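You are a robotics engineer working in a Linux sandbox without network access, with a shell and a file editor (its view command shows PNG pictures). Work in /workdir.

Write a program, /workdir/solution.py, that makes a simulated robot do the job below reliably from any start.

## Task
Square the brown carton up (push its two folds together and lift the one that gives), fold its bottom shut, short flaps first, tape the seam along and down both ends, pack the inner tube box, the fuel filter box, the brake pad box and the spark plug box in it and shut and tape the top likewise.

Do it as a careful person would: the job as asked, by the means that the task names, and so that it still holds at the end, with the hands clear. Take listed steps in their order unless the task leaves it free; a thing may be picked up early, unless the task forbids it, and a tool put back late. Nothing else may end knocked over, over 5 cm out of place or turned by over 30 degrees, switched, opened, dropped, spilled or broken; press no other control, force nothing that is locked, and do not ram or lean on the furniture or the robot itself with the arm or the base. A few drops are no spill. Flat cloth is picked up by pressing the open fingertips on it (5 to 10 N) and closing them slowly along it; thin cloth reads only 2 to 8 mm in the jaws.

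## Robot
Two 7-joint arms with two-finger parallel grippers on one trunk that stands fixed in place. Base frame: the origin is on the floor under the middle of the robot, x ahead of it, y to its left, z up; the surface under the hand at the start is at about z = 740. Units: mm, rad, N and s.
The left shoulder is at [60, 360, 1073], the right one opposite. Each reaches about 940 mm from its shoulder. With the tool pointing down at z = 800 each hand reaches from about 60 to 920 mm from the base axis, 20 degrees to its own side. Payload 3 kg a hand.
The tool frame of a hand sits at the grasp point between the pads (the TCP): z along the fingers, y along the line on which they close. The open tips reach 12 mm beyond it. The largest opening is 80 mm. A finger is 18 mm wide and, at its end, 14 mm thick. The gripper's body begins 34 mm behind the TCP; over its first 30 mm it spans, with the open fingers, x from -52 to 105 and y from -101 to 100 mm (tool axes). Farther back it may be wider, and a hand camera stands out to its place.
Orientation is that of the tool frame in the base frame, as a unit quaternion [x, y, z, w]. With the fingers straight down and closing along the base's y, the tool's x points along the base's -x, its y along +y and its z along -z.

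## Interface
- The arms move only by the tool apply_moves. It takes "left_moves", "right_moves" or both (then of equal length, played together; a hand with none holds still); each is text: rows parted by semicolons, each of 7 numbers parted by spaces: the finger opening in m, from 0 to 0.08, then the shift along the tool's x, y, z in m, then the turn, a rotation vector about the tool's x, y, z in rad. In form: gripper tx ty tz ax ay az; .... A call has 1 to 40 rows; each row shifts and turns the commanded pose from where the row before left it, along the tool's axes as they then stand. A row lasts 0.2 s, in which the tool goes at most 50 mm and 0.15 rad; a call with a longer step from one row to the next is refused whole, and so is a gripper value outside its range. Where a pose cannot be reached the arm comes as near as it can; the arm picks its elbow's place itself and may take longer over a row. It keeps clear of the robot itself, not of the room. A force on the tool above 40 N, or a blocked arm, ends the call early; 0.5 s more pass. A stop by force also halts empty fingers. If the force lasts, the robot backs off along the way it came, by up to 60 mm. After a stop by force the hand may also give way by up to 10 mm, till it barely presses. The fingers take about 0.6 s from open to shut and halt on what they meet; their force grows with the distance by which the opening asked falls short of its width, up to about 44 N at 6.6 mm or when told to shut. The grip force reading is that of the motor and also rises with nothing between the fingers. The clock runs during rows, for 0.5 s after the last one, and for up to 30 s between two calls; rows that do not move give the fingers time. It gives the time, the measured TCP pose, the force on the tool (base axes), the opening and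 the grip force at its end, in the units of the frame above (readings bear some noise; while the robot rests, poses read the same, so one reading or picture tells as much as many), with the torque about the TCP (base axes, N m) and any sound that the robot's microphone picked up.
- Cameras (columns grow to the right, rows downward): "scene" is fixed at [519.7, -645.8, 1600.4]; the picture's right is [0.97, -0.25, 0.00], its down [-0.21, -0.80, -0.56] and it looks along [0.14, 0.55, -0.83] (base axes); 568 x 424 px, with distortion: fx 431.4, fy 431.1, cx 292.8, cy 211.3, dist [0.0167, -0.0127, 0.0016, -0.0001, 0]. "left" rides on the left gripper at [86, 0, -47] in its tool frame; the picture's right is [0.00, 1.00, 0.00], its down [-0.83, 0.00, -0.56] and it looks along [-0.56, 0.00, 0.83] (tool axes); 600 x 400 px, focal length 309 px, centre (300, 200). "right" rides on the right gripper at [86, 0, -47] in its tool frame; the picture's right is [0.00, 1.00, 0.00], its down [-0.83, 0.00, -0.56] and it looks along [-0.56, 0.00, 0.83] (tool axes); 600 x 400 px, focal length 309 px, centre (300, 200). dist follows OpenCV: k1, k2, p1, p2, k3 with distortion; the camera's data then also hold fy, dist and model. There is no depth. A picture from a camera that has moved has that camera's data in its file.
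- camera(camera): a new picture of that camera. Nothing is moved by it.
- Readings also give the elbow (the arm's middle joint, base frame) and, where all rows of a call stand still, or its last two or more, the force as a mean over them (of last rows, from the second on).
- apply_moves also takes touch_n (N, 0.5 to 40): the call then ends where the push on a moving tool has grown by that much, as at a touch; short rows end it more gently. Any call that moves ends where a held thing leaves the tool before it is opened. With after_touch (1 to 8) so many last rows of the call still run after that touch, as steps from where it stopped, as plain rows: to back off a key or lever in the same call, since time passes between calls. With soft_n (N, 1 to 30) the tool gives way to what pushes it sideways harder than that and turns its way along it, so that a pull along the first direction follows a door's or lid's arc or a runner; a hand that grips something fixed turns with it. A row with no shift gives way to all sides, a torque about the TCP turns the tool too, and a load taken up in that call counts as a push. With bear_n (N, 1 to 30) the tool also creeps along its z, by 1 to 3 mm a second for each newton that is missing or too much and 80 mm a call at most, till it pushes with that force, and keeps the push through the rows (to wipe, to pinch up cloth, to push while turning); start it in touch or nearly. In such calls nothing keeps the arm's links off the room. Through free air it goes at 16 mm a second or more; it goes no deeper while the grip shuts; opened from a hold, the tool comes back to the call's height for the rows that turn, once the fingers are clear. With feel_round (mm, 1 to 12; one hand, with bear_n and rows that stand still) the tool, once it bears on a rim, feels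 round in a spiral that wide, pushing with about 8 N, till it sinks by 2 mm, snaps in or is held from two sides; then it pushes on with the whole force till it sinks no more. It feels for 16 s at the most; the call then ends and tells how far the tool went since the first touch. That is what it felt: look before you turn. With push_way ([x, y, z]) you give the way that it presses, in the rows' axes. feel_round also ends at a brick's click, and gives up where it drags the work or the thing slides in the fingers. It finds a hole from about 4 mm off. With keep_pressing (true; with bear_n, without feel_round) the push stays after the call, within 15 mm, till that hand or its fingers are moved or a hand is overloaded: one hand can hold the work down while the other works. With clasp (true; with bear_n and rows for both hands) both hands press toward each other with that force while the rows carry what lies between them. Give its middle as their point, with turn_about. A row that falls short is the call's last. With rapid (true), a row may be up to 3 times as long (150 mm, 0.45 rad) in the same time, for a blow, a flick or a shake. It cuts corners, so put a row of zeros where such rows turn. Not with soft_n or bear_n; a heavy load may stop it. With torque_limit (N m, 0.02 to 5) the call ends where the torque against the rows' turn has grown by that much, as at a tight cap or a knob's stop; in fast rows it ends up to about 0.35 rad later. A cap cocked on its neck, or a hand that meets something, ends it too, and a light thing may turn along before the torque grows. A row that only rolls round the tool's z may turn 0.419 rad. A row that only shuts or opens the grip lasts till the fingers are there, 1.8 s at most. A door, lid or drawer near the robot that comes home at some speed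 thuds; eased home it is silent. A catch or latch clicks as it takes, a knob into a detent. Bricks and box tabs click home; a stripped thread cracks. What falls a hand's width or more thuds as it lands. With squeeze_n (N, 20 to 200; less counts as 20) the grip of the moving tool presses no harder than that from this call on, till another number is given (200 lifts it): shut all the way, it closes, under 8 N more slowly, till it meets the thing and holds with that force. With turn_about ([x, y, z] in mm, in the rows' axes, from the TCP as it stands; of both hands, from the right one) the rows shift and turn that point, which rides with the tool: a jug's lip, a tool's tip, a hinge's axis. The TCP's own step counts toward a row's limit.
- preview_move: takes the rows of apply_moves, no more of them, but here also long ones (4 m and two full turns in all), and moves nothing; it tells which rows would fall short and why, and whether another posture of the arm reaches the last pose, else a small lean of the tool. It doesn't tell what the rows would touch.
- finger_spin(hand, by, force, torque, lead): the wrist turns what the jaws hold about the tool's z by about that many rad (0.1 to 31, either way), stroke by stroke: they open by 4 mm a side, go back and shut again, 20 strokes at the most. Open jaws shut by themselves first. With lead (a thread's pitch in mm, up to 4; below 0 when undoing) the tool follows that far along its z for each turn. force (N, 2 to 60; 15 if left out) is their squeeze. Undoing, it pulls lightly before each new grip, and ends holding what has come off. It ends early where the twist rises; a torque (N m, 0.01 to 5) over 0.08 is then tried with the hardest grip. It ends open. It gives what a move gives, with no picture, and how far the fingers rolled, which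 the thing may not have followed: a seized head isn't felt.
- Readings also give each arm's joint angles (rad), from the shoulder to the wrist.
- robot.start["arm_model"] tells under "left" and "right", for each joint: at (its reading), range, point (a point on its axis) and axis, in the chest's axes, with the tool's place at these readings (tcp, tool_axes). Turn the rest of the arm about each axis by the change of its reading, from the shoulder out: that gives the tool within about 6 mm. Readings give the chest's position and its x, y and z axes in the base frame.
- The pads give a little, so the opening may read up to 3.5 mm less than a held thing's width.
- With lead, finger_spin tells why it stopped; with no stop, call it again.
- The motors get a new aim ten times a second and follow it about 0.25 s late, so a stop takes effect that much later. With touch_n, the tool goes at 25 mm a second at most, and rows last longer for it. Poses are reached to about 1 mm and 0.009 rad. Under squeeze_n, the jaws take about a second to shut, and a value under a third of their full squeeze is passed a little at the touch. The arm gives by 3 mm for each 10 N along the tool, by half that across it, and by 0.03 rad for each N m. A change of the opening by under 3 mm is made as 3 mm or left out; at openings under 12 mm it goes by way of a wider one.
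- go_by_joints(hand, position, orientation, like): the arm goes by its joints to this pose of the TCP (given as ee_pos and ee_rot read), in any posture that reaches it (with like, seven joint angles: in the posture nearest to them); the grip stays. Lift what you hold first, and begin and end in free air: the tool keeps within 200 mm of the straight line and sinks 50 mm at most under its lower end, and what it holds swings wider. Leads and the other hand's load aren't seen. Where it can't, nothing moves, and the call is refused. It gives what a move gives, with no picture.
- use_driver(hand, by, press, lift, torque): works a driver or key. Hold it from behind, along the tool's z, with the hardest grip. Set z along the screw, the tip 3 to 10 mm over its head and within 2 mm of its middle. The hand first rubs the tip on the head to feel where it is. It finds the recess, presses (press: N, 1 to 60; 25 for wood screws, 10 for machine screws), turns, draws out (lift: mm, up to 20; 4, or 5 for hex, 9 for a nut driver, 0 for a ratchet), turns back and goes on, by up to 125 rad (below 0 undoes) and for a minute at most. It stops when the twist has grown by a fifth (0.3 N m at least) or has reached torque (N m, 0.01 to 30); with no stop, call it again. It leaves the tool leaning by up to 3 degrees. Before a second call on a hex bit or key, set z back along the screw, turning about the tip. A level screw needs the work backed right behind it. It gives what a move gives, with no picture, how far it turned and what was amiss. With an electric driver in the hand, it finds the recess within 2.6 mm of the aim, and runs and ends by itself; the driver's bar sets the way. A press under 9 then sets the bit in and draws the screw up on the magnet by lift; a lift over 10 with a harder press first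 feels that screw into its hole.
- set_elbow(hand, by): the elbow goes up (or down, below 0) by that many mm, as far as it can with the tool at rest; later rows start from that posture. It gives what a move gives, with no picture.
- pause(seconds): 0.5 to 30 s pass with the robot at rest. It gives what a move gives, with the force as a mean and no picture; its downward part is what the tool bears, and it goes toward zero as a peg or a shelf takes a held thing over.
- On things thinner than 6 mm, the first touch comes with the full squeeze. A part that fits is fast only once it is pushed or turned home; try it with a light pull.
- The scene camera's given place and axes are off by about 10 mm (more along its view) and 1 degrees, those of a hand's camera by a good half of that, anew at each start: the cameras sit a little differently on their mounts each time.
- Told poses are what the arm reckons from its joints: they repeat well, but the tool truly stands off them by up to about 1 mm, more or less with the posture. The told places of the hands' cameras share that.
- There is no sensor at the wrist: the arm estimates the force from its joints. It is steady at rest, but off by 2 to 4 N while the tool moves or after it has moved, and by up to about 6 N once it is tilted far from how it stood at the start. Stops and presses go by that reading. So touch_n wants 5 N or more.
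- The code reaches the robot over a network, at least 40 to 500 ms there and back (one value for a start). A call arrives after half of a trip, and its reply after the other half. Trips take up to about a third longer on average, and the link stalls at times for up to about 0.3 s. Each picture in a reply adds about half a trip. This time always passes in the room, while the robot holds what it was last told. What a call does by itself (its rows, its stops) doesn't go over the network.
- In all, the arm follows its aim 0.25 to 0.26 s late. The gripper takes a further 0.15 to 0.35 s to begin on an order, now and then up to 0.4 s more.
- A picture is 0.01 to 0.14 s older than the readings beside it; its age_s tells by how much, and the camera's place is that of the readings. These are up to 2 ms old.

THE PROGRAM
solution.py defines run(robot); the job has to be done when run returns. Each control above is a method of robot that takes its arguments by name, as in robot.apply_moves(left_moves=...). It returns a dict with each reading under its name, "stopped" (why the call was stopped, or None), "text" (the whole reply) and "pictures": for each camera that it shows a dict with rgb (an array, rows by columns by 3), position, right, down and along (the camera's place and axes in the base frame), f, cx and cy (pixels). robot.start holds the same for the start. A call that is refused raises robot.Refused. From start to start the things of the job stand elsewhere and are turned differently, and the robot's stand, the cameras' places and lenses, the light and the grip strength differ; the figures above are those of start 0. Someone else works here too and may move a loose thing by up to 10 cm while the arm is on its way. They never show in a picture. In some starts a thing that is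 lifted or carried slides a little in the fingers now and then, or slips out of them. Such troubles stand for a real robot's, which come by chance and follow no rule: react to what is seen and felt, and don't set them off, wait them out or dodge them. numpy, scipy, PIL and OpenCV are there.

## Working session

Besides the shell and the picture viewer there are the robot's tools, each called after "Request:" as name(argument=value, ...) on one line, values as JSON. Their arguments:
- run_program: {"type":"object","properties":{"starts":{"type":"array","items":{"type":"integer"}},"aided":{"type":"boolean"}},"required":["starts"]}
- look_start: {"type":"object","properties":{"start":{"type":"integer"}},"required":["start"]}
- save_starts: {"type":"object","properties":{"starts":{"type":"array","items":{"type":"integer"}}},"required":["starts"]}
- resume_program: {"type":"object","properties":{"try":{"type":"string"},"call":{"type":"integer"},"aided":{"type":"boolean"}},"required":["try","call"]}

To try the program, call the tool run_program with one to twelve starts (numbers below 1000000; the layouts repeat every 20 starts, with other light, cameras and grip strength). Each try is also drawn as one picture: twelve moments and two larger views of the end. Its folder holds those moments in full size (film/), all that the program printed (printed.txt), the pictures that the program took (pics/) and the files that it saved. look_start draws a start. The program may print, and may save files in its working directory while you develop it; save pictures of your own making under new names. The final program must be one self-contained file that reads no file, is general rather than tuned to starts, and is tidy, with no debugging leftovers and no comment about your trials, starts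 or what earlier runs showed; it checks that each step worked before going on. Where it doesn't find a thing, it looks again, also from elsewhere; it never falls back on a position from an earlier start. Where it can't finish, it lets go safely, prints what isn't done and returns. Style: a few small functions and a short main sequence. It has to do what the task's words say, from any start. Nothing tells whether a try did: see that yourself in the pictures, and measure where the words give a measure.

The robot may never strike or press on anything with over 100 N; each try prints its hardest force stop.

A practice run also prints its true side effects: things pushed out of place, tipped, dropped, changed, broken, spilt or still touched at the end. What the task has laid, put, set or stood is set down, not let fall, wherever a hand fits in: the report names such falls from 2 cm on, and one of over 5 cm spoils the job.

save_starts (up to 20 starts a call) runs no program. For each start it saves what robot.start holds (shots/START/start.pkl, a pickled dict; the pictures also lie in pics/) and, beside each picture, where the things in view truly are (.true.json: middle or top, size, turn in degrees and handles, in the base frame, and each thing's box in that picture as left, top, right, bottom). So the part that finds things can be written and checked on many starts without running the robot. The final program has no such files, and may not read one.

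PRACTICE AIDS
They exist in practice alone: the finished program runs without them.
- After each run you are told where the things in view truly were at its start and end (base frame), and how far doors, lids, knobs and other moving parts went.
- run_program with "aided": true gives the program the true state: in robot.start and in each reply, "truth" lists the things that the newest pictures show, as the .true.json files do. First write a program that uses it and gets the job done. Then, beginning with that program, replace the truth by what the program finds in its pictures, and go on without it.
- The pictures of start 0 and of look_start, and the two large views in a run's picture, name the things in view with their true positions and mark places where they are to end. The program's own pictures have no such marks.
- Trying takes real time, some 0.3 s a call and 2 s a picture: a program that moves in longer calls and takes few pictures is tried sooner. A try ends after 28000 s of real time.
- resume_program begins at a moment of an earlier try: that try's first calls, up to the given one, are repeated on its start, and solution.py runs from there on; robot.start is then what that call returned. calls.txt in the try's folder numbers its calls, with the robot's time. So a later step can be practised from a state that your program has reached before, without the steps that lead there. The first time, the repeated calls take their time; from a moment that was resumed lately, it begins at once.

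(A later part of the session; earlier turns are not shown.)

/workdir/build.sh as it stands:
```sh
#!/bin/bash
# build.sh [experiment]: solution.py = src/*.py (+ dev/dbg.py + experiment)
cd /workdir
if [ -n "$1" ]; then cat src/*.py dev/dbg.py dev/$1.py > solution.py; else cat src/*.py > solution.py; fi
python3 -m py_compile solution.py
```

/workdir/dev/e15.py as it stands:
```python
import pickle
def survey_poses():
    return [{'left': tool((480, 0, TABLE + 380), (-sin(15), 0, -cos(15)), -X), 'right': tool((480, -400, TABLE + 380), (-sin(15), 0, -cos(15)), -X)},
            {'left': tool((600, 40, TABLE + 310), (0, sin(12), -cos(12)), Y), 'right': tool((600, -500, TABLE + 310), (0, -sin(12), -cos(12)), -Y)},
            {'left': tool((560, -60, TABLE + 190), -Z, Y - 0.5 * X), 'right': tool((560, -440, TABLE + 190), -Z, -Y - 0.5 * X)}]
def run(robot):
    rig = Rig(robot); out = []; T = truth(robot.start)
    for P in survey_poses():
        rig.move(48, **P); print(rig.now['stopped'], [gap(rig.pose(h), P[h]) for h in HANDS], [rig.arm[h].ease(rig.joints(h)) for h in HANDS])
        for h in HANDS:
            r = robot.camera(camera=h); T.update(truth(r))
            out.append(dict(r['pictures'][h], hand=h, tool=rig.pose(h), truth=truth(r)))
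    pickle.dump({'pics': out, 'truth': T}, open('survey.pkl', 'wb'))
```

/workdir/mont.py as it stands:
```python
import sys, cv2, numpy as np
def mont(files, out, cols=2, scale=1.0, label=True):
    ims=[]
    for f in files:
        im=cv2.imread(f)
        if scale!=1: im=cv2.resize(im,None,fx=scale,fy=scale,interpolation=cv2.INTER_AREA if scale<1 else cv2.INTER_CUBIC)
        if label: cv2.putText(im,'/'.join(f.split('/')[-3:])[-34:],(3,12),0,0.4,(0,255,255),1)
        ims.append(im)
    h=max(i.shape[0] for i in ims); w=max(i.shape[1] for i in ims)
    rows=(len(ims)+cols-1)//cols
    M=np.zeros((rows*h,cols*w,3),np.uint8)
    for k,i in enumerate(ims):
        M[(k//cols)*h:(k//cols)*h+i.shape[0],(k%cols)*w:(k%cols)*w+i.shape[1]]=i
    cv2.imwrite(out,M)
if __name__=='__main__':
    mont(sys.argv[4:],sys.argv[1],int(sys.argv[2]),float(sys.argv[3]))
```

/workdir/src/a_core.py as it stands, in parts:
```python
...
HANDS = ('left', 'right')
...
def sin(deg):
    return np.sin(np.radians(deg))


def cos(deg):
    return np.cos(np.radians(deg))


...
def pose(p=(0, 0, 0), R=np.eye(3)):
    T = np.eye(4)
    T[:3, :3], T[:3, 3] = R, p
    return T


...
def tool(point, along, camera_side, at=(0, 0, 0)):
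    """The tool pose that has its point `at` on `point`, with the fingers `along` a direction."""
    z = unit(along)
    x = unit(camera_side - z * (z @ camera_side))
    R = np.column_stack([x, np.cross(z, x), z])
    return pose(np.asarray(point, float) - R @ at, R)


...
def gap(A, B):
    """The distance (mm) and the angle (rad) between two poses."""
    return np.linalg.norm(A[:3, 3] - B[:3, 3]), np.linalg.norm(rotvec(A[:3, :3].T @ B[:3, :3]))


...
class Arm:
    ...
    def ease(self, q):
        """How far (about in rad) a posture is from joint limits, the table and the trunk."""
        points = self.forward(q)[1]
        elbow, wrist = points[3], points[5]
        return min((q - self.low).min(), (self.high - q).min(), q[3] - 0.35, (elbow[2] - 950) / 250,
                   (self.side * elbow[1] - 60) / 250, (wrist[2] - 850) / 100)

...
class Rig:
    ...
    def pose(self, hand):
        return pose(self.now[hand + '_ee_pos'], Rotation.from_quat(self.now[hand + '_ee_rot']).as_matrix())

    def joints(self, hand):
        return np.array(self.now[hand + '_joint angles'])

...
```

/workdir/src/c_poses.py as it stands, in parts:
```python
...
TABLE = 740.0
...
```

```bash
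cd /workdir; R=$(ls -d runs/* | tail -1); ls $R; python3 mont.py v/a.png 3 1 $(ls $R/pics/*left.png | tail -3) $(ls $R/pics/*right.png | tail -3)
```

```text
calls.txt
film
film.png
pics
printed.txt
solution.py
survey.pkl
```

View /workdir/v/a.png

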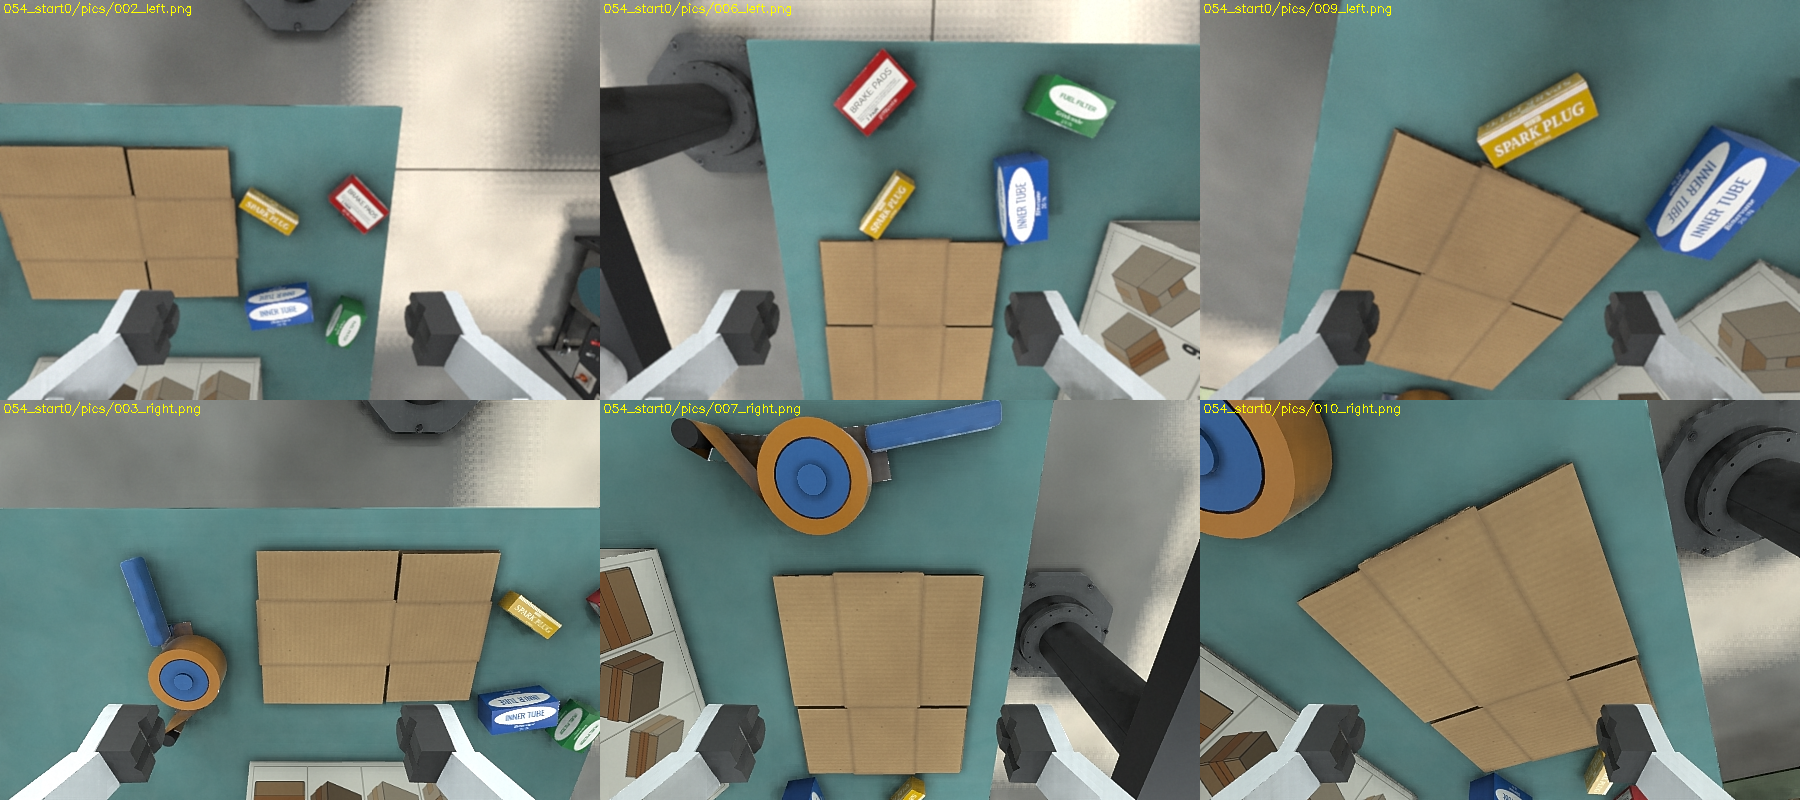

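```bash
cd /workdir; python3 - <<'EOF'
s=open('dev/e15.py').read()
s=s.replace("tool((480, 0, TABLE + 380), (-sin(15), 0, -cos(15)), -X)","tool((580, -40, TABLE + 380), (-sin(15), 0, -cos(15)), -X)").replace("tool((480, -400, TABLE + 380)","tool((560, -420, TABLE + 380)")
s=s.replace("tool((600, 40, TABLE + 310), (0, sin(12), -cos(12)), Y)","tool((600, 70, TABLE + 330), (0, sin(18), -cos(18)), Y)").replace("tool((600, -500, TABLE + 310), (0, -sin(12), -cos(12)), -Y)","tool((600, -530, TABLE + 330), (0, -sin(18), -cos(18)), -Y)")
s=s.replace("; print(rig.now['stopped'], [gap(rig.pose(h), P[h]) for h in HANDS], [rig.arm[h].ease(rig.joints(h)) for h in HANDS])","; print('%.1f' % min(rig.arm[h].ease(rig.joints(h)) for h in HANDS), end=' ')")
open('dev/e15.py','w').write(s)
EOF
./build.sh e15
```

```text
(no output)
```

Request:
run_program(starts=[20,21,22,23,24,25,26,27,28,29,30,31], aided=true)

```text
start 20: the program ran to its end; ended at 10 s after 9 calls; force stops 0; side effects: none; picture: runs/055_start20/film.png
truly, at the start (base frame, mm): inner tube box middle [756.0, -29.0, 762.0], turned 101.0 degrees; brown carton inside top [570.0, -205.0, 818.0], turned -90.0 degrees; fuel filter box middle [791.0, 84.0, 760.0], turned -21.0 degrees; brake pad box middle [574.0, 94.0, 751.0], turned 46.0 degrees; spark plug box middle [586.0, -43.0, 753.0], turned 57.0 degrees; brown carton back bottom flap middle [526.0, -355.0, 751.0], turned to 0.0 degrees (shut 90.0, open 0.0); brown carton right bottom flap middle [530.0, -385.0, 744.0], turned to -0.0 degrees (shut 90.0, open 0.0); brown carton back wall middle [620.0, -355.0, 751.0], turned to 178.0 degrees (shut 90.0, open 0.0); brown carton right wall middle [620.0, -385.0, 744.0], turned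 to 2.0 degrees (shut 90.0, open 0.0); brown carton right top flap middle [710.0, -385.0, 744.0], turned to -0.0 degrees (shut 90.0, open 0.0); brown carton back top flap middle [714.0, -355.0, 751.0], turned to 0.0 degrees (shut 90.0, open 0.0); blue tape gun middle [644.0, -586.0, 769.0], turned 10.0 degrees; brown carton front bottom flap middle [526.0, -205.0, 742.0], turned to 0.0 degrees (shut 90.0, open 0.0); brown carton left bottom flap middle [530.0, -175.0, 748.0], turned to 0.0 degrees (shut 90.0, open 0.0); brown carton left wall middle [620.0, -175.0, 748.0], turned to 2.0 degrees (shut 90.0, open 0.0); brown carton front top flap middle [714.0, -205.0, 742.0], turned to 0.0 degrees (shut 90.0, open 0.0)
truly, at the end (base frame, mm): brown carton middle [620.0, -205.0, 742.0], turned -90.0 degrees; inner tube box middle [756.0, -29.0, 762.0], turned 101.0 degrees; brown carton inside top [570.0, -205.0, 818.0], turned -90.0 degrees; brake pad box middle [574.0, 94.0, 751.0], turned 46.0 degrees; spark plug box middle [586.0, -43.0, 753.0], turned 57.0 degrees; brown carton right bottom flap middle [530.0, -385.0, 744.0], turned to -0.0 degrees (shut 90.0, open 0.0); brown carton back bottom flap middle [526.0, -355.0, 751.0], turned to 0.0 degrees (shut 90.0, open 0.0); brown carton right wall middle [620.0, -385.0, 744.0], turned to 2.0 degrees (shut 90.0, open 0.0); brown carton back wall middle [620.0, -355.0, 751.0], turned to 178.0 degrees (shut 90.0, open 0.0); brown carton left bottom flap middle [530.0, -175.0, 748.0], turned to 0.0 degrees (shut 90.0, open 0.0); brown carton left wall middle [620.0, -175.0, 748.0], turned to 2.0 degrees (shut 90.0, open 0.0); blue tape gun middle [644.0, -586.0, 769.0], turned 10.0 degrees; brown carton front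 bottom flap middle [526.0, -205.0, 742.0], turned to 0.0 degrees (shut 90.0, open 0.0); brown carton right top flap middle [710.0, -385.0, 744.0], turned to -0.0 degrees (shut 90.0, open 0.0); brown carton back top flap middle [714.0, -355.0, 751.0], turned to 0.0 degrees (shut 90.0, open 0.0); brown carton left top flap middle [710.0, -175.0, 748.0], turned to 0.0 degrees (shut 90.0, open 0.0)
truly, parts that move: brown carton back bottom flap turns from 90 (shut) to 0 (open) degrees: 0 at the start, 0 to 0 on the way, 0 at the end; brown carton right bottom flap turns from 90 (shut) to 0 (open) degrees: -0 at the start, -0 to -0 on the way, -0 at the end; brown carton back wall turns from 90 (shut) to 0 (open) degrees: 178 at the start, 178 to 178 on the way, 178 at the end; brown carton right wall turns from 90 (shut) to 0 (open) degrees: 2 at the start, 2 to 2 on the way, 2 at the end; brown carton right top flap turns from 90 (shut) to 0 (open) degrees: -0 at the start, -0 to -0 on the way, -0 at the end; brown carton back top flap turns from 90 (shut) to 0 (open) degrees: 0 at the start, 0 to 0 on the way, 0 at the end; brown carton front bottom flap turns from 90 (shut) to 0 (open) degrees: 0 at the start, 0 to 0 on the way, 0 at the end; brown carton left bottom flap turns from 90 (shut) to 0 (open) degrees: 0 at the start, 0 to 0 on the way, 0 at the end
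0.8 0.9 0.7

start 21: the program ran to its end; ended at 9 s after 9 calls; force stops 0; side effects: none; picture: runs/055_start21/film.png
truly, at the start (base frame, mm): brown carton middle [636.0, -125.0, 742.0], turned -59.0 degrees; inner tube box middle [682.0, 71.0, 762.0], turned 164.0 degrees; brown carton inside top [593.0, -151.0, 818.0], turned -59.0 degrees; fuel filter box middle [777.0, 184.0, 760.0], turned 27.0 degrees; brake pad box middle [548.0, 164.0, 751.0], turned -5.0 degrees; spark plug box middle [489.0, 73.0, 753.0], turned 83.0 degrees; brown carton back bottom flap middle [634.0, -302.0, 751.0], turned to 0.0 degrees (shut 90.0, open 0.0); brown carton front bottom flap middle [556.0, -174.0, 742.0], turned to 0.0 degrees (shut 90.0, open 0.0); brown carton right bottom flap middle [653.0, -325.0, 744.0], turned to -0.0 degrees (shut 90.0, open 0.0); brown carton left bottom flap middle [543.0, -146.0, 748.0], turned to 0.0 degrees (shut 90.0, open 0.0); brown carton back wall middle [714.0, -253.0, 751.0], turned to 178.0 degrees (shut 90.0, open 0.0); brown carton left wall middle [620.0, -99.0, 748.0], turned to 2.0 degrees (shut 90.0, open 0.0); brown carton back top flap middle [794.0, -204.0, 751.0], turned to 0.0 degrees (shut 90.0, open 0.0); brown carton front top flap middle [716.0, -76.0, 742.0], turned to 0.0 degrees (shut 90.0, open 0.0); brown carton left top flap middle [697.0, -52.0, 748.0], turned to 0.0 degrees (shut 90.0, open 0.0); blue tape gun middle [661.0, -525.0, 769.0], turned 30.0 degrees
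truly, at the end (base frame, mm): brown carton middle [636.0, -125.0, 742.0], turned -59.0 degrees; inner tube box middle [682.0, 71.0, 762.0], turned 164.0 degrees; brown carton inside top [593.0, -151.0, 818.0], turned -59.0 degrees; brake pad box middle [548.0, 164.0, 751.0], turned -5.0 degrees; spark plug box middle [489.0, 73.0, 753.0], turned 83.0 degrees; brown carton left wall middle [620.0, -99.0, 748.0], turned to 2.0 degrees (shut 90.0, open 0.0); brown carton left bottom flap middle [543.0, -146.0, 748.0], turned to 0.0 degrees (shut 90.0, open 0.0); blue tape gun middle [661.0, -525.0, 769.0], turned 30.0 degrees; brown carton front bottom flap middle [556.0, -174.0, 742.0], turned to 0.0 degrees (shut 90.0, open 0.0); brown carton left top flap middle [697.0, -52.0, 748.0], turned to 0.0 degrees (shut 90.0, open 0.0); brown carton right bottom flap middle [653.0, -325.0, 744.0], turned to -0.0 degrees (shut 90.0, open 0.0); brown carton back bottom flap middle [634.0, -302.0, 751.0], turned to 0.0 degrees (shut 90.0, open 0.0); brown carton front top flap middle [716.0, -76.0, 742.0], turned to 0.0 degrees (shut 90.0, open 0.0); brown carton back wall middle [714.0, -253.0, 751.0], turned to 178.0 degrees (shut 90.0, open 0.0); brown carton back top flap middle [794.0, -204.0, 751.0], turned to 0.0 degrees (shut 90.0, open 0.0)
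truly, parts that move: brown carton back bottom flap turns from 90 (shut) to 0 (open) degrees: 0 at the start, 0 to 0 on the way, 0 at the end; brown carton front bottom flap turns from 90 (shut) to 0 (open) degrees: 0 at the start, 0 to 0 on the way, 0 at the end; brown carton right bottom flap turns from 90 (shut) to 0 (open) degrees: -0 at the start, -0 to -0 on the way, -0 at the end; brown carton left bottom flap turns from 90 (shut) to 0 (open) degrees: 0 at the start, 0 to 0 on the way, 0 at the end; brown carton back wall turns from 90 (shut) to 0 (open) degrees: 178 at the start, 178 to 178 on the way, 178 at the end; brown carton left wall turns from 90 (shut) to 0 (open) degrees: 2 at the start, 2 to 2 on the way, 2 at the end; brown carton back top flap turns from 90 (shut) to 0 (open) degrees: 0 at the start, 0 to 0 on the way, 0 at the end; brown carton front top flap turns from 90 (shut) to 0 (open) degrees: 0 at the start, 0 to 0 on the way, 0 at the end
0.7 0.9 0.7

start 22: the program ran to its end; ended at 8 s after 9 calls; force stops 0; side effects: none; picture: runs/055_start22/film.png
truly, at the start (base frame, mm): brown carton middle [527.0, -66.0, 742.0], turned -93.0 degrees; inner tube box middle [639.0, 152.0, 762.0], turned 21.0 degrees; brown carton inside top [478.0, -63.0, 818.0], turned -93.0 degrees; fuel filter box middle [365.0, 144.0, 760.0], turned 107.0 degrees; brake pad box middle [503.0, 235.0, 751.0], turned 24.0 degrees; spark plug box middle [467.0, 138.0, 753.0], turned -35.0 degrees; brown carton back top flap middle [612.0, -221.0, 751.0], turned to 0.0 degrees (shut 90.0, open 0.0); brown carton back wall middle [518.0, -216.0, 751.0], turned to 178.0 degrees (shut 90.0, open 0.0); brown carton front top flap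 middle [621.0, -72.0, 742.0], turned to 0.0 degrees (shut 90.0, open 0.0); brown carton back bottom flap middle [424.0, -210.0, 751.0], turned to 0.0 degrees (shut 90.0, open 0.0); brown carton left top flap middle [619.0, -41.0, 748.0], turned to 0.0 degrees (shut 90.0, open 0.0); brown carton left wall middle [529.0, -36.0, 748.0], turned to 2.0 degrees (shut 90.0, open 0.0); brown carton front bottom flap middle [433.0, -60.0, 742.0], turned to 0.0 degrees (shut 90.0, open 0.0); brown carton left bottom flap middle [439.0, -30.0, 748.0], turned to 0.0 degrees (shut 90.0, open 0.0); blue tape gun middle [554.0, -452.0, 769.0], turned 0.0 degrees; leaflet middle [869.0, -82.0, 873.0], turned -101.0 degrees
truly, at the end (base frame, mm): brown carton middle [527.0, -66.0, 742.0], turned -93.0 degrees; brown carton inside top [478.0, -63.0, 818.0], turned -93.0 degrees; fuel filter box middle [365.0, 144.0, 760.0], turned 107.0 degrees; spark plug box middle [467.0, 138.0, 753.0], turned -35.0 degrees; blue tape gun middle [554.0, -452.0, 769.0], turned 0.0 degrees; brown carton left wall middle [529.0, -36.0, 748.0], turned to 2.0 degrees (shut 90.0, open 0.0); brown carton left top flap middle [619.0, -41.0, 748.0], turned to 0.0 degrees (shut 90.0, open 0.0); brown carton front top flap middle [621.0, -72.0, 742.0], turned to 0.0 degrees (shut 90.0, open 0.0); brown carton left bottom flap middle [439.0, -30.0, 748.0], turned to 0.0 degrees (shut 90.0, open 0.0); brown carton front bottom flap middle [433.0, -60.0, 742.0], turned to 0.0 degrees (shut 90.0, open 0.0); brown carton back wall middle [518.0, -216.0, 751.0], turned to 178.0 degrees (shut 90.0, open 0.0); brown carton back top flap middle [612.0, -221.0, 751.0], turned to 0.0 degrees (shut 90.0, open 0.0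); brown carton right wall middle [516.0, -246.0, 744.0], turned to 2.0 degrees (shut 90.0, open 0.0); brown carton right top flap middle [606.0, -251.0, 744.0], turned to -0.0 degrees (shut 90.0, open 0.0); brown carton back bottom flap middle [424.0, -210.0, 751.0], turned to 0.0 degrees (shut 90.0, open 0.0); brown carton right bottom flap middle [426.0, -240.0, 744.0], turned to -0.0 degrees (shut 90.0, open 0.0)
truly, parts that move: brown carton back top flap turns from 90 (shut) to 0 (open) degrees: 0 at the start, 0 to 0 on the way, 0 at the end; brown carton back wall turns from 90 (shut) to 0 (open) degrees: 178 at the start, 178 to 178 on the way, 178 at the end; brown carton front top flap turns from 90 (shut) to 0 (open) degrees: 0 at the start, 0 to 0 on the way, 0 at the end; brown carton back bottom flap turns from 90 (shut) to 0 (open) degrees: 0 at the start, 0 to 0 on the way, 0 at the end; brown carton left top flap turns from 90 (shut) to 0 (open) degrees: 0 at the start, 0 to 0 on the way, 0 at the end; brown carton left wall turns from 90 (shut) to 0 (open) degrees: 2 at the start, 2 to 2 on the way, 2 at the end; brown carton front bottom flap turns from 90 (shut) to 0 (open) degrees: 0 at the start, 0 to 0 on the way, 0 at the end; brown carton left bottom flap turns from 90 (shut) to 0 (open) degrees: 0 at the start, 0 to 0 on the way, 0 at the end
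0.8 0.9 0.7

start 23: the program ran to its end; ended at 9 s after 9 calls; force stops 0; side effects: none; picture: runs/055_start23/film.png
truly, at the start (base frame, mm): brown carton middle [577.0, -318.0, 742.0], turned -90.0 degrees; inner tube box middle [779.0, -122.0, 762.0], turned -40.0 degrees; brown carton inside top [527.0, -318.0, 818.0], turned -90.0 degrees; fuel filter box middle [542.0, -20.0, 760.0], turned -177.0 degrees; brake pad box middle [654.0, -117.0, 751.0], turned 27.0 degrees; spark plug box middle [763.0, 21.0, 753.0], turned 177.0 degrees; brown carton front bottom flap middle [483.0, -318.0, 742.0], turned to 0.0 degrees (shut 90.0, open 0.0); brown carton left bottom flap middle [487.0, -288.0, 748.0], turned to 0.0 degrees (shut 90.0, open 0.0); brown carton back bottom flap middle [482.0, -468.0, 751.0], turned to 0.0 degrees (shut 90.0, open 0.0); brown carton right bottom flap middle [485.0, -498.0, 744.0], turned to -0.0 degrees (shut 90.0, open 0.0); brown carton left wall middle [577.0, -288.0, 748.0], turned to 2.0 degrees (shut 90.0, open 0.0); brown carton back wall middle [575.0, -468.0, 751.0], turned to 178.0 degrees (shut 90.0, open 0.0); brown carton right wall middle [575.0, -499.0, 744.0], turned to 2.0 degrees (shut 90.0, open 0.0); brown carton left top flap middle [667.0, -289.0, 748.0], turned to 0.0 degrees (shut 90.0, open 0.0); brown carton front top flap middle [670.0, -319.0, 742.0], turned to 0.0 degrees (shut 90.0, open 0.0); brown carton back top flap middle [669.0, -469.0, 751.0], turned to 0.0 degrees (shut 90.0, open 0.0)
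truly, at the end (base frame, mm): brown carton middle [577.0, -318.0, 742.0], turned -90.0 degrees; inner tube box middle [779.0, -122.0, 762.0], turned -40.0 degrees; brown carton inside top [527.0, -318.0, 818.0], turned -90.0 degrees; fuel filter box middle [542.0, -20.0, 760.0], turned -177.0 degrees; brake pad box middle [654.0, -117.0, 751.0], turned 27.0 degrees; spark plug box middle [763.0, 21.0, 753.0], turned 177.0 degrees; brown carton back wall middle [575.0, -468.0, 751.0], turned to 178.0 degrees (shut 90.0, open 0.0); brown carton right wall middle [575.0, -499.0, 744.0], turned to 2.0 degrees (shut 90.0, open 0.0); brown carton back bottom flap middle [482.0, -468.0, 751.0], turned to 0.0 degrees (shut 90.0, open 0.0); brown carton right bottom flap middle [485.0, -498.0, 744.0], turned to -0.0 degrees (shut 90.0, open 0.0); brown carton back top flap middle [669.0, -469.0, 751.0], turned to 0.0 degrees (shut 90.0, open 0.0); brown carton right top flap middle [665.0, -499.0, 744.0], turned to -0.0 degrees (shut 90.0, open 0.0); brown carton left wall middle [577.0, -288.0, 748.0], turned to 2.0 degrees (shut 90.0, open 0.0); brown carton front bottom flap middle [483.0, -318.0, 742.0], turned to 0.0 degrees (shut 90.0, open 0.0); brown carton left bottom flap middle [487.0, -288.0, 748.0], turned to 0.0 degrees (shut 90.0, open 0.0); brown carton front top flap middle [670.0, -319.0, 742.0], turned to 0.0 degrees (shut 90.0, open 0.0)
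truly, parts that move: brown carton front bottom flap turns from 90 (shut) to 0 (open) degrees: 0 at the start, 0 to 0 on the way, 0 at the end; brown carton left bottom flap turns from 90 (shut) to 0 (open) degrees: 0 at the start, 0 to 0 on the way, 0 at the end; brown carton back bottom flap turns from 90 (shut) to 0 (open) degrees: 0 at the start, 0 to 0 on the way, 0 at the end; brown carton right bottom flap turns from 90 (shut) to 0 (open) degrees: -0 at the start, -0 to -0 on the way, -0 at the end; brown carton left wall turns from 90 (shut) to 0 (open) degrees: 2 at the start, 2 to 2 on the way, 2 at the end; brown carton back wall turns from 90 (shut) to 0 (open) degrees: 178 at the start, 178 to 178 on the way, 178 at the end; brown carton right wall turns from 90 (shut) to 0 (open) degrees: 2 at the start, 2 to 2 on the way, 2 at the end; brown carton left top flap turns from 90 (shut) to 0 (open) degrees: 0 at the start, 0 to 0 on the way, 0 at the end
0.7 0.9 0.7

start 24: the program ran to its end; ended at 10 s after 9 calls; force stops 0; side effects: none; picture: runs/055_start24/film.png
truly, at the start (base frame, mm): brown carton middle [601.0, -184.0, 742.0], turned -85.0 degrees; inner tube box middle [624.0, 131.0, 762.0], turned -30.0 degrees; brown carton inside top [552.0, -189.0, 818.0], turned -85.0 degrees; fuel filter box middle [740.0, 121.0, 760.0], turned -82.0 degrees; brake pad box middle [500.0, 89.0, 751.0], turned 144.0 degrees; spark plug box middle [480.0, -20.0, 753.0], turned 87.0 degrees; brown carton back bottom flap middle [522.0, -343.0, 751.0], turned to 0.0 degrees (shut 90.0, open 0.0); brown carton front bottom flap middle [507.0, -193.0, 742.0], turned to 0.0 degrees (shut 90.0, open 0.0); brown carton right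 bottom flap middle [528.0, -372.0, 744.0], turned to -0.0 degrees (shut 90.0, open 0.0); brown carton left bottom flap middle [508.0, -163.0, 748.0], turned to 0.0 degrees (shut 90.0, open 0.0); brown carton back wall middle [615.0, -334.0, 751.0], turned to 178.0 degrees (shut 90.0, open 0.0); brown carton right wall middle [618.0, -364.0, 744.0], turned to 2.0 degrees (shut 90.0, open 0.0); brown carton left wall middle [598.0, -154.0, 748.0], turned to 2.0 degrees (shut 90.0, open 0.0); brown carton back top flap middle [709.0, -325.0, 751.0], turned to 0.0 degrees (shut 90.0, open 0.0); brown carton right top flap middle [708.0, -355.0, 744.0], turned to -0.0 degrees (shut 90.0, open 0.0); brown carton left top flap middle [688.0, -146.0, 748.0], turned to 0.0 degrees (shut 90.0, open 0.0)
truly, at the end (base frame, mm): brown carton middle [601.0, -184.0, 742.0], turned -85.0 degrees; inner tube box middle [624.0, 131.0, 762.0], turned -30.0 degrees; brown carton inside top [552.0, -189.0, 818.0], turned -85.0 degrees; fuel filter box middle [740.0, 121.0, 760.0], turned -82.0 degrees; brake pad box middle [500.0, 89.0, 751.0], turned 144.0 degrees; spark plug box middle [480.0, -20.0, 753.0], turned 87.0 degrees; brown carton right bottom flap middle [528.0, -372.0, 744.0], turned to -0.0 degrees (shut 90.0, open 0.0); brown carton back bottom flap middle [522.0, -343.0, 751.0], turned to 0.0 degrees (shut 90.0, open 0.0); brown carton right wall middle [618.0, -364.0, 744.0], turned to 2.0 degrees (shut 90.0, open 0.0); brown carton left wall middle [598.0, -154.0, 748.0], turned to 2.0 degrees (shut 90.0, open 0.0); brown carton back wall middle [615.0, -334.0, 751.0], turned to 178.0 degrees (shut 90.0, open 0.0); brown carton left bottom flap middle [508.0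, -163.0, 748.0], turned to 0.0 degrees (shut 90.0, open 0.0); brown carton front bottom flap middle [507.0, -193.0, 742.0], turned to 0.0 degrees (shut 90.0, open 0.0); brown carton left top flap middle [688.0, -146.0, 748.0], turned to 0.0 degrees (shut 90.0, open 0.0); brown carton right top flap middle [708.0, -355.0, 744.0], turned to -0.0 degrees (shut 90.0, open 0.0); brown carton front top flap middle [694.0, -176.0, 742.0], turned to 0.0 degrees (shut 90.0, open 0.0)
truly, parts that move: brown carton back bottom flap turns from 90 (shut) to 0 (open) degrees: 0 at the start, 0 to 0 on the way, 0 at the end; brown carton front bottom flap turns from 90 (shut) to 0 (open) degrees: 0 at the start, 0 to 0 on the way, 0 at the end; brown carton right bottom flap turns from 90 (shut) to 0 (open) degrees: -0 at the start, -0 to -0 on the way, -0 at the end; brown carton left bottom flap turns from 90 (shut) to 0 (open) degrees: 0 at the start, 0 to 0 on the way, 0 at the end; brown carton back wall turns from 90 (shut) to 0 (open) degrees: 178 at the start, 178 to 178 on the way, 178 at the end; brown carton right wall turns from 90 (shut) to 0 (open) degrees: 2 at the start, 2 to 2 on the way, 2 at the end; brown carton left wall turns from 90 (shut) to 0 (open) degrees: 2 at the start, 2 to 2 on the way, 2 at the end; brown carton back top flap turns from 90 (shut) to 0 (open) degrees: 0 at the start, 0 to 0 on the way, 0 at the end
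0.7 0.9 0.7

start 25: the program ran to its end; ended at 10 s after 9 calls; force stops 0; side effects: none; picture: runs/055_start25/film.png
truly, at the start (base frame, mm): inner tube box middle [607.0, 112.0, 762.0], turned -155.0 degrees; brown carton inside top [469.0, -85.0, 818.0], turned -78.0 degrees; fuel filter box middle [492.0, 211.0, 760.0], turned 97.0 degrees; brake pad box middle [426.0, 116.0, 751.0], turned -5.0 degrees; spark plug box middle [665.0, 220.0, 753.0], turned -109.0 degrees; brown carton back wall middle [548.0, -222.0, 751.0], turned to 178.0 degrees (shut 90.0, open 0.0); brown carton right wall middle [554.0, -251.0, 744.0], turned to 2.0 degrees (shut 90.0, open 0.0); brown carton back top flap middle [639.0, -203.0, 751.0], turned to 0.0 degrees (shut 90.0, open 0.0); brown carton right top flap middle [642.0, -233.0, 744.0], turned to -0.0 degrees (shut 90.0, open 0.0); brown carton back bottom flap middle [456.0, -241.0, 751.0], turned to 0.0 degrees (shut 90.0, open 0.0); brown carton right bottom flap middle [466.0, -269.0, 744.0], turned to -0.0 degrees (shut 90.0, open 0.0); blue tape gun middle [537.0, -477.0, 769.0], turned -3.0 degrees; brown carton front top flap middle [609.0, -56.0, 742.0], turned to 0.0 degrees (shut 90.0, open 0.0); brown carton left wall middle [511.0, -45.0, 748.0], turned to 2.0 degrees (shut 90.0, open 0.0); brown carton left top flap middle [599.0, -27.0, 748.0], turned to 0.0 degrees (shut 90.0, open 0.0); leaflet middle [876.0, -151.0, 873.0], turned -76.0 degrees
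truly, at the end (base frame, mm): inner tube box middle [607.0, 112.0, 762.0], turned -155.0 degrees; brown carton inside top [469.0, -85.0, 818.0], turned -78.0 degrees; fuel filter box middle [492.0, 211.0, 760.0], turned 97.0 degrees; brake pad box middle [426.0, 116.0, 751.0], turned -5.0 degrees; spark plug box middle [665.0, 220.0, 753.0], turned -109.0 degrees; blue tape gun middle [537.0, -477.0, 769.0], turned -3.0 degrees; brown carton left wall middle [511.0, -45.0, 748.0], turned to 2.0 degrees (shut 90.0, open 0.0); brown carton left top flap middle [599.0, -27.0, 748.0], turned to 0.0 degrees (shut 90.0, open 0.0); brown carton front top flap middle [609.0, -56.0, 742.0], turned to 0.0 degrees (shut 90.0, open 0.0); brown carton left bottom flap middle [423.0, -64.0, 748.0], turned to 0.0 degrees (shut 90.0, open 0.0); brown carton front bottom flap middle [425.0, -94.0, 742.0], turned to 0.0 degrees (shut 90.0, open 0.0); brown carton back wall middle [548.0, -222.0, 751.0], turned to 178.0 degrees (shut 90.0, open 0.0); brown carton back top flap middle [639.0, -203.0, 751.0], turned to 0.0 degrees (shut 90.0, open 0.0); brown carton right wall middle [554.0, -251.0, 744.0], turned to 2.0 degrees (shut 90.0, open 0.0); brown carton right top flap middle [642.0, -233.0, 744.0], turned to -0.0 degrees (shut 90.0, open 0.0); brown carton right bottom flap middle [466.0, -269.0, 744.0], turned to -0.0 degrees (shut 90.0, open 0.0)
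truly, parts that move: brown carton back wall turns from 90 (shut) to 0 (open) degrees: 178 at the start, 178 to 178 on the way, 178 at the end; brown carton right wall turns from 90 (shut) to 0 (open) degrees: 2 at the start, 2 to 2 on the way, 2 at the end; brown carton back top flap turns from 90 (shut) to 0 (open) degrees: 0 at the start, 0 to 0 on the way, 0 at the end; brown carton right top flap turns from 90 (shut) to 0 (open) degrees: -0 at the start, -0 to -0 on the way, -0 at the end; brown carton back bottom flap turns from 90 (shut) to 0 (open) degrees: 0 at the start, 0 to 0 on the way, 0 at the end; brown carton right bottom flap turns from 90 (shut) to 0 (open) degrees: -0 at the start, -0 to -0 on the way, -0 at the end; brown carton front top flap turns from 90 (shut) to 0 (open) degrees: 0 at the start, 0 to 0 on the way, 0 at the end; brown carton left wall turns from 90 (shut) to 0 (open) degrees: 2 at the start, 2 to 2 on the way, 2 at the end
0.8 0.9 0.7

start 26: the program ran to its end; ended at 10 s after 9 calls; force stops 0; side effects: none; picture: runs/055_start26/film.png
truly, at the start (base frame, mm): brown carton middle [714.0, -114.0, 742.0], turned -87.0 degrees; inner tube box middle [866.0, 85.0, 762.0], turned 176.0 degrees; brown carton inside top [664.0, -116.0, 818.0], turned -87.0 degrees; fuel filter box middle [720.0, 100.0, 760.0], turned -127.0 degrees; brake pad box middle [622.0, 67.0, 751.0], turned 5.0 degrees; spark plug box middle [524.0, 110.0, 753.0], turned -86.0 degrees; brown carton back bottom flap middle [627.0, -268.0, 751.0], turned to 0.0 degrees (shut 90.0, open 0.0); brown carton back wall middle [721.0, -264.0, 751.0], turned to 178.0 degrees (shut 90.0, open 0.0); brown carton front bottom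 flap middle [620.0, -118.0, 742.0], turned to 0.0 degrees (shut 90.0, open 0.0); brown carton left bottom flap middle [622.0, -88.0, 748.0], turned to 0.0 degrees (shut 90.0, open 0.0); brown carton left wall middle [712.0, -84.0, 748.0], turned to 2.0 degrees (shut 90.0, open 0.0); brown carton back top flap middle [815.0, -259.0, 751.0], turned to 0.0 degrees (shut 90.0, open 0.0); blue tape gun middle [741.0, -516.0, 769.0], turned -17.0 degrees; brown carton front top flap middle [807.0, -109.0, 742.0], turned to 0.0 degrees (shut 90.0, open 0.0); brown carton left top flap middle [802.0, -80.0, 748.0], turned to 0.0 degrees (shut 90.0, open 0.0)
truly, at the end (base frame, mm): brown carton middle [714.0, -114.0, 742.0], turned -87.0 degrees; inner tube box middle [866.0, 85.0, 762.0], turned 176.0 degrees; brown carton inside top [664.0, -116.0, 818.0], turned -87.0 degrees; fuel filter box middle [720.0, 100.0, 760.0], turned -127.0 degrees; brake pad box middle [622.0, 67.0, 751.0], turned 5.0 degrees; spark plug box middle [524.0, 110.0, 753.0], turned -86.0 degrees; brown carton left bottom flap middle [622.0, -88.0, 748.0], turned to 0.0 degrees (shut 90.0, open 0.0); brown carton front bottom flap middle [620.0, -118.0, 742.0], turned to 0.0 degrees (shut 90.0, open 0.0); brown carton left wall middle [712.0, -84.0, 748.0], turned to 2.0 degrees (shut 90.0, open 0.0); brown carton right bottom flap middle [632.0, -298.0, 744.0], turned to -0.0 degrees (shut 90.0, open 0.0); brown carton back bottom flap middle [627.0, -268.0, 751.0], turned to 0.0 degrees (shut 90.0, open 0.0); blue tape gun middle [741.0, -516.0, 769.0], turned -17.0 degrees; brown carton right wall middle [722.0, -294.0, 744.0], turned to 2.0 degrees (shut 90.0, open 0.0); brown carton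 back wall middle [721.0, -264.0, 751.0], turned to 178.0 degrees (shut 90.0, open 0.0); brown carton left top flap middle [802.0, -80.0, 748.0], turned to 0.0 degrees (shut 90.0, open 0.0); brown carton front top flap middle [807.0, -109.0, 742.0], turned to 0.0 degrees (shut 90.0, open 0.0)
truly, parts that move: brown carton back bottom flap turns from 90 (shut) to 0 (open) degrees: 0 at the start, 0 to 0 on the way, 0 at the end; brown carton back wall turns from 90 (shut) to 0 (open) degrees: 178 at the start, 178 to 178 on the way, 178 at the end; brown carton front bottom flap turns from 90 (shut) to 0 (open) degrees: 0 at the start, 0 to 0 on the way, 0 at the end; brown carton left bottom flap turns from 90 (shut) to 0 (open) degrees: 0 at the start, 0 to 0 on the way, 0 at the end; brown carton left wall turns from 90 (shut) to 0 (open) degrees: 2 at the start, 2 to 2 on the way, 2 at the end; brown carton back top flap turns from 90 (shut) to 0 (open) degrees: 0 at the start, 0 to 0 on the way, 0 at the end; brown carton front top flap turns from 90 (shut) to 0 (open) degrees: 0 at the start, 0 to 0 on the way, 0 at the end; brown carton left top flap turns from 90 (shut) to 0 (open) degrees: 0 at the start, 0 to 0 on the way, 0 at the end
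0.8 0.9 0.7

start 27: the program ran to its end; ended at 9 s after 9 calls; force stops 0; side effects: none; picture: runs/055_start27/film.png
truly, at the start (base frame, mm): inner tube box middle [735.0, 93.0, 762.0], turned 92.0 degrees; brown carton inside top [520.0, -105.0, 818.0], turned -90.0 degrees; fuel filter box middle [600.0, 110.0, 760.0], turned -2.0 degrees; brake pad box middle [640.0, 206.0, 751.0], turned -86.0 degrees; spark plug box middle [414.0, 139.0, 753.0], turned 104.0 degrees; brown carton back bottom flap middle [476.0, -255.0, 751.0], turned to 0.0 degrees (shut 90.0, open 0.0); brown carton back wall middle [570.0, -255.0, 751.0], turned to 178.0 degrees (shut 90.0, open 0.0); brown carton right bottom flap middle [480.0, -285.0, 744.0], turned to -0.0 degrees (shut 90.0, open 0.0); brown carton right wall middle [570.0, -285.0, 744.0], turned to 2.0 degrees (shut 90.0, open 0.0); brown carton back top flap middle [664.0, -255.0, 751.0], turned to 0.0 degrees (shut 90.0, open 0.0); brown carton right top flap middle [660.0, -285.0, 744.0], turned to -0.0 degrees (shut 90.0, open 0.0); brown carton front bottom flap middle [476.0, -105.0, 742.0], turned to 0.0 degrees (shut 90.0, open 0.0); brown carton left bottom flap middle [480.0, -75.0, 748.0], turned to 0.0 degrees (shut 90.0, open 0.0); brown carton left wall middle [570.0, -75.0, 748.0], turned to 2.0 degrees (shut 90.0, open 0.0); brown carton front top flap middle [664.0, -105.0, 742.0], turned to 0.0 degrees (shut 90.0, open 0.0); blue tape gun middle [594.0, -486.0, 769.0], turned 10.0 degrees
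truly, at the end (base frame, mm): brown carton middle [570.0, -105.0, 742.0], turned -90.0 degrees; inner tube box middle [735.0, 93.0, 762.0], turned 92.0 degrees; brown carton inside top [520.0, -105.0, 818.0], turned -90.0 degrees; blue tape gun middle [594.0, -486.0, 769.0], turned 10.0 degrees; brown carton left wall middle [570.0, -75.0, 748.0], turned to 2.0 degrees (shut 90.0, open 0.0); brown carton left bottom flap middle [480.0, -75.0, 748.0], turned to 0.0 degrees (shut 90.0, open 0.0); brown carton left top flap middle [660.0, -75.0, 748.0], turned to 0.0 degrees (shut 90.0, open 0.0); brown carton front bottom flap middle [476.0, -105.0, 742.0], turned to 0.0 degrees (shut 90.0, open 0.0); brown carton front top flap middle [664.0, -105.0, 742.0], turned to 0.0 degrees (shut 90.0, open 0.0); brown carton right wall middle [570.0, -285.0, 744.0], turned to 2.0 degrees (shut 90.0, open 0.0); brown carton right bottom flap middle [480.0, -285.0, 744.0], turned to -0.0 degrees (shut 90.0, open 0.0); brown carton back wall middle [570.0, -255.0, 751.0], turned to 178.0 degrees (shut 90.0, open 0.0); brown carton right top flap middle [660.0, -285.0, 744.0], turned to -0.0 degrees (shut 90.0, open 0.0); brown carton back bottom flap middle [476.0, -255.0, 751.0], turned to 0.0 degrees (shut 90.0, open 0.0); brown carton back top flap middle [664.0, -255.0, 751.0], turned to 0.0 degrees (shut 90.0, open 0.0); leaflet middle [939.0, -180.0, 873.0], turned -90.0 degrees
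truly, parts that move: brown carton back bottom flap turns from 90 (shut) to 0 (open) degrees: 0 at the start, 0 to 0 on the way, 0 at the end; brown carton back wall turns from 90 (shut) to 0 (open) degrees: 178 at the start, 178 to 178 on the way, 178 at the end; brown carton right bottom flap turns from 90 (shut) to 0 (open) degrees: -0 at the start, -0 to -0 on the way, -0 at the end; brown carton right wall turns from 90 (shut) to 0 (open) degrees: 2 at the start, 2 to 2 on the way, 2 at the end; brown carton back top flap turns from 90 (shut) to 0 (open) degrees: 0 at the start, 0 to 0 on the way, 0 at the end; brown carton right top flap turns from 90 (shut) to 0 (open) degrees: -0 at the start, -0 to -0 on the way, -0 at the end; brown carton front bottom flap turns from 90 (shut) to 0 (open) degrees: 0 at the start, 0 to 0 on the way, 0 at the end; brown carton left bottom flap turns from 90 (shut) to 0 (open) degrees: 0 at the start, 0 to 0 on the way, 0 at the end
0.8 0.9 0.7

start 28: the program ran to its end; ended at 10 s after 9 calls; force stops 0; side effects: none; picture: runs/055_start28/film.png
truly, at the start (base frame, mm): inner tube box middle [816.0, 94.0, 762.0], turned 85.0 degrees; brown carton inside top [526.0, -215.0, 818.0], turned -59.0 degrees; fuel filter box middle [615.0, 119.0, 760.0], turned -64.0 degrees; brake pad box middle [497.0, 138.0, 751.0], turned 109.0 degrees; spark plug box middle [685.0, 23.0, 753.0], turned -12.0 degrees; brown carton back bottom flap middle [566.0, -366.0, 751.0], turned to 0.0 degrees (shut 90.0, open 0.0); brown carton back wall middle [646.0, -318.0, 751.0], turned to 178.0 degrees (shut 90.0, open 0.0); brown carton front bottom flap middle [488.0, -238.0, 742.0], turned to 0.0 degrees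 (shut 90.0, open 0.0); brown carton left bottom flap middle [476.0, -210.0, 748.0], turned to 0.0 degrees (shut 90.0, open 0.0); brown carton left wall middle [553.0, -164.0, 748.0], turned to 2.0 degrees (shut 90.0, open 0.0); blue tape gun middle [669.0, -520.0, 769.0], turned 22.0 degrees; brown carton left top flap middle [630.0, -117.0, 748.0], turned to 0.0 degrees (shut 90.0, open 0.0); brown carton back top flap middle [727.0, -269.0, 751.0], turned to 0.0 degrees (shut 90.0, open 0.0); brown carton front top flap middle [649.0, -141.0, 742.0], turned to 0.0 degrees (shut 90.0, open 0.0)
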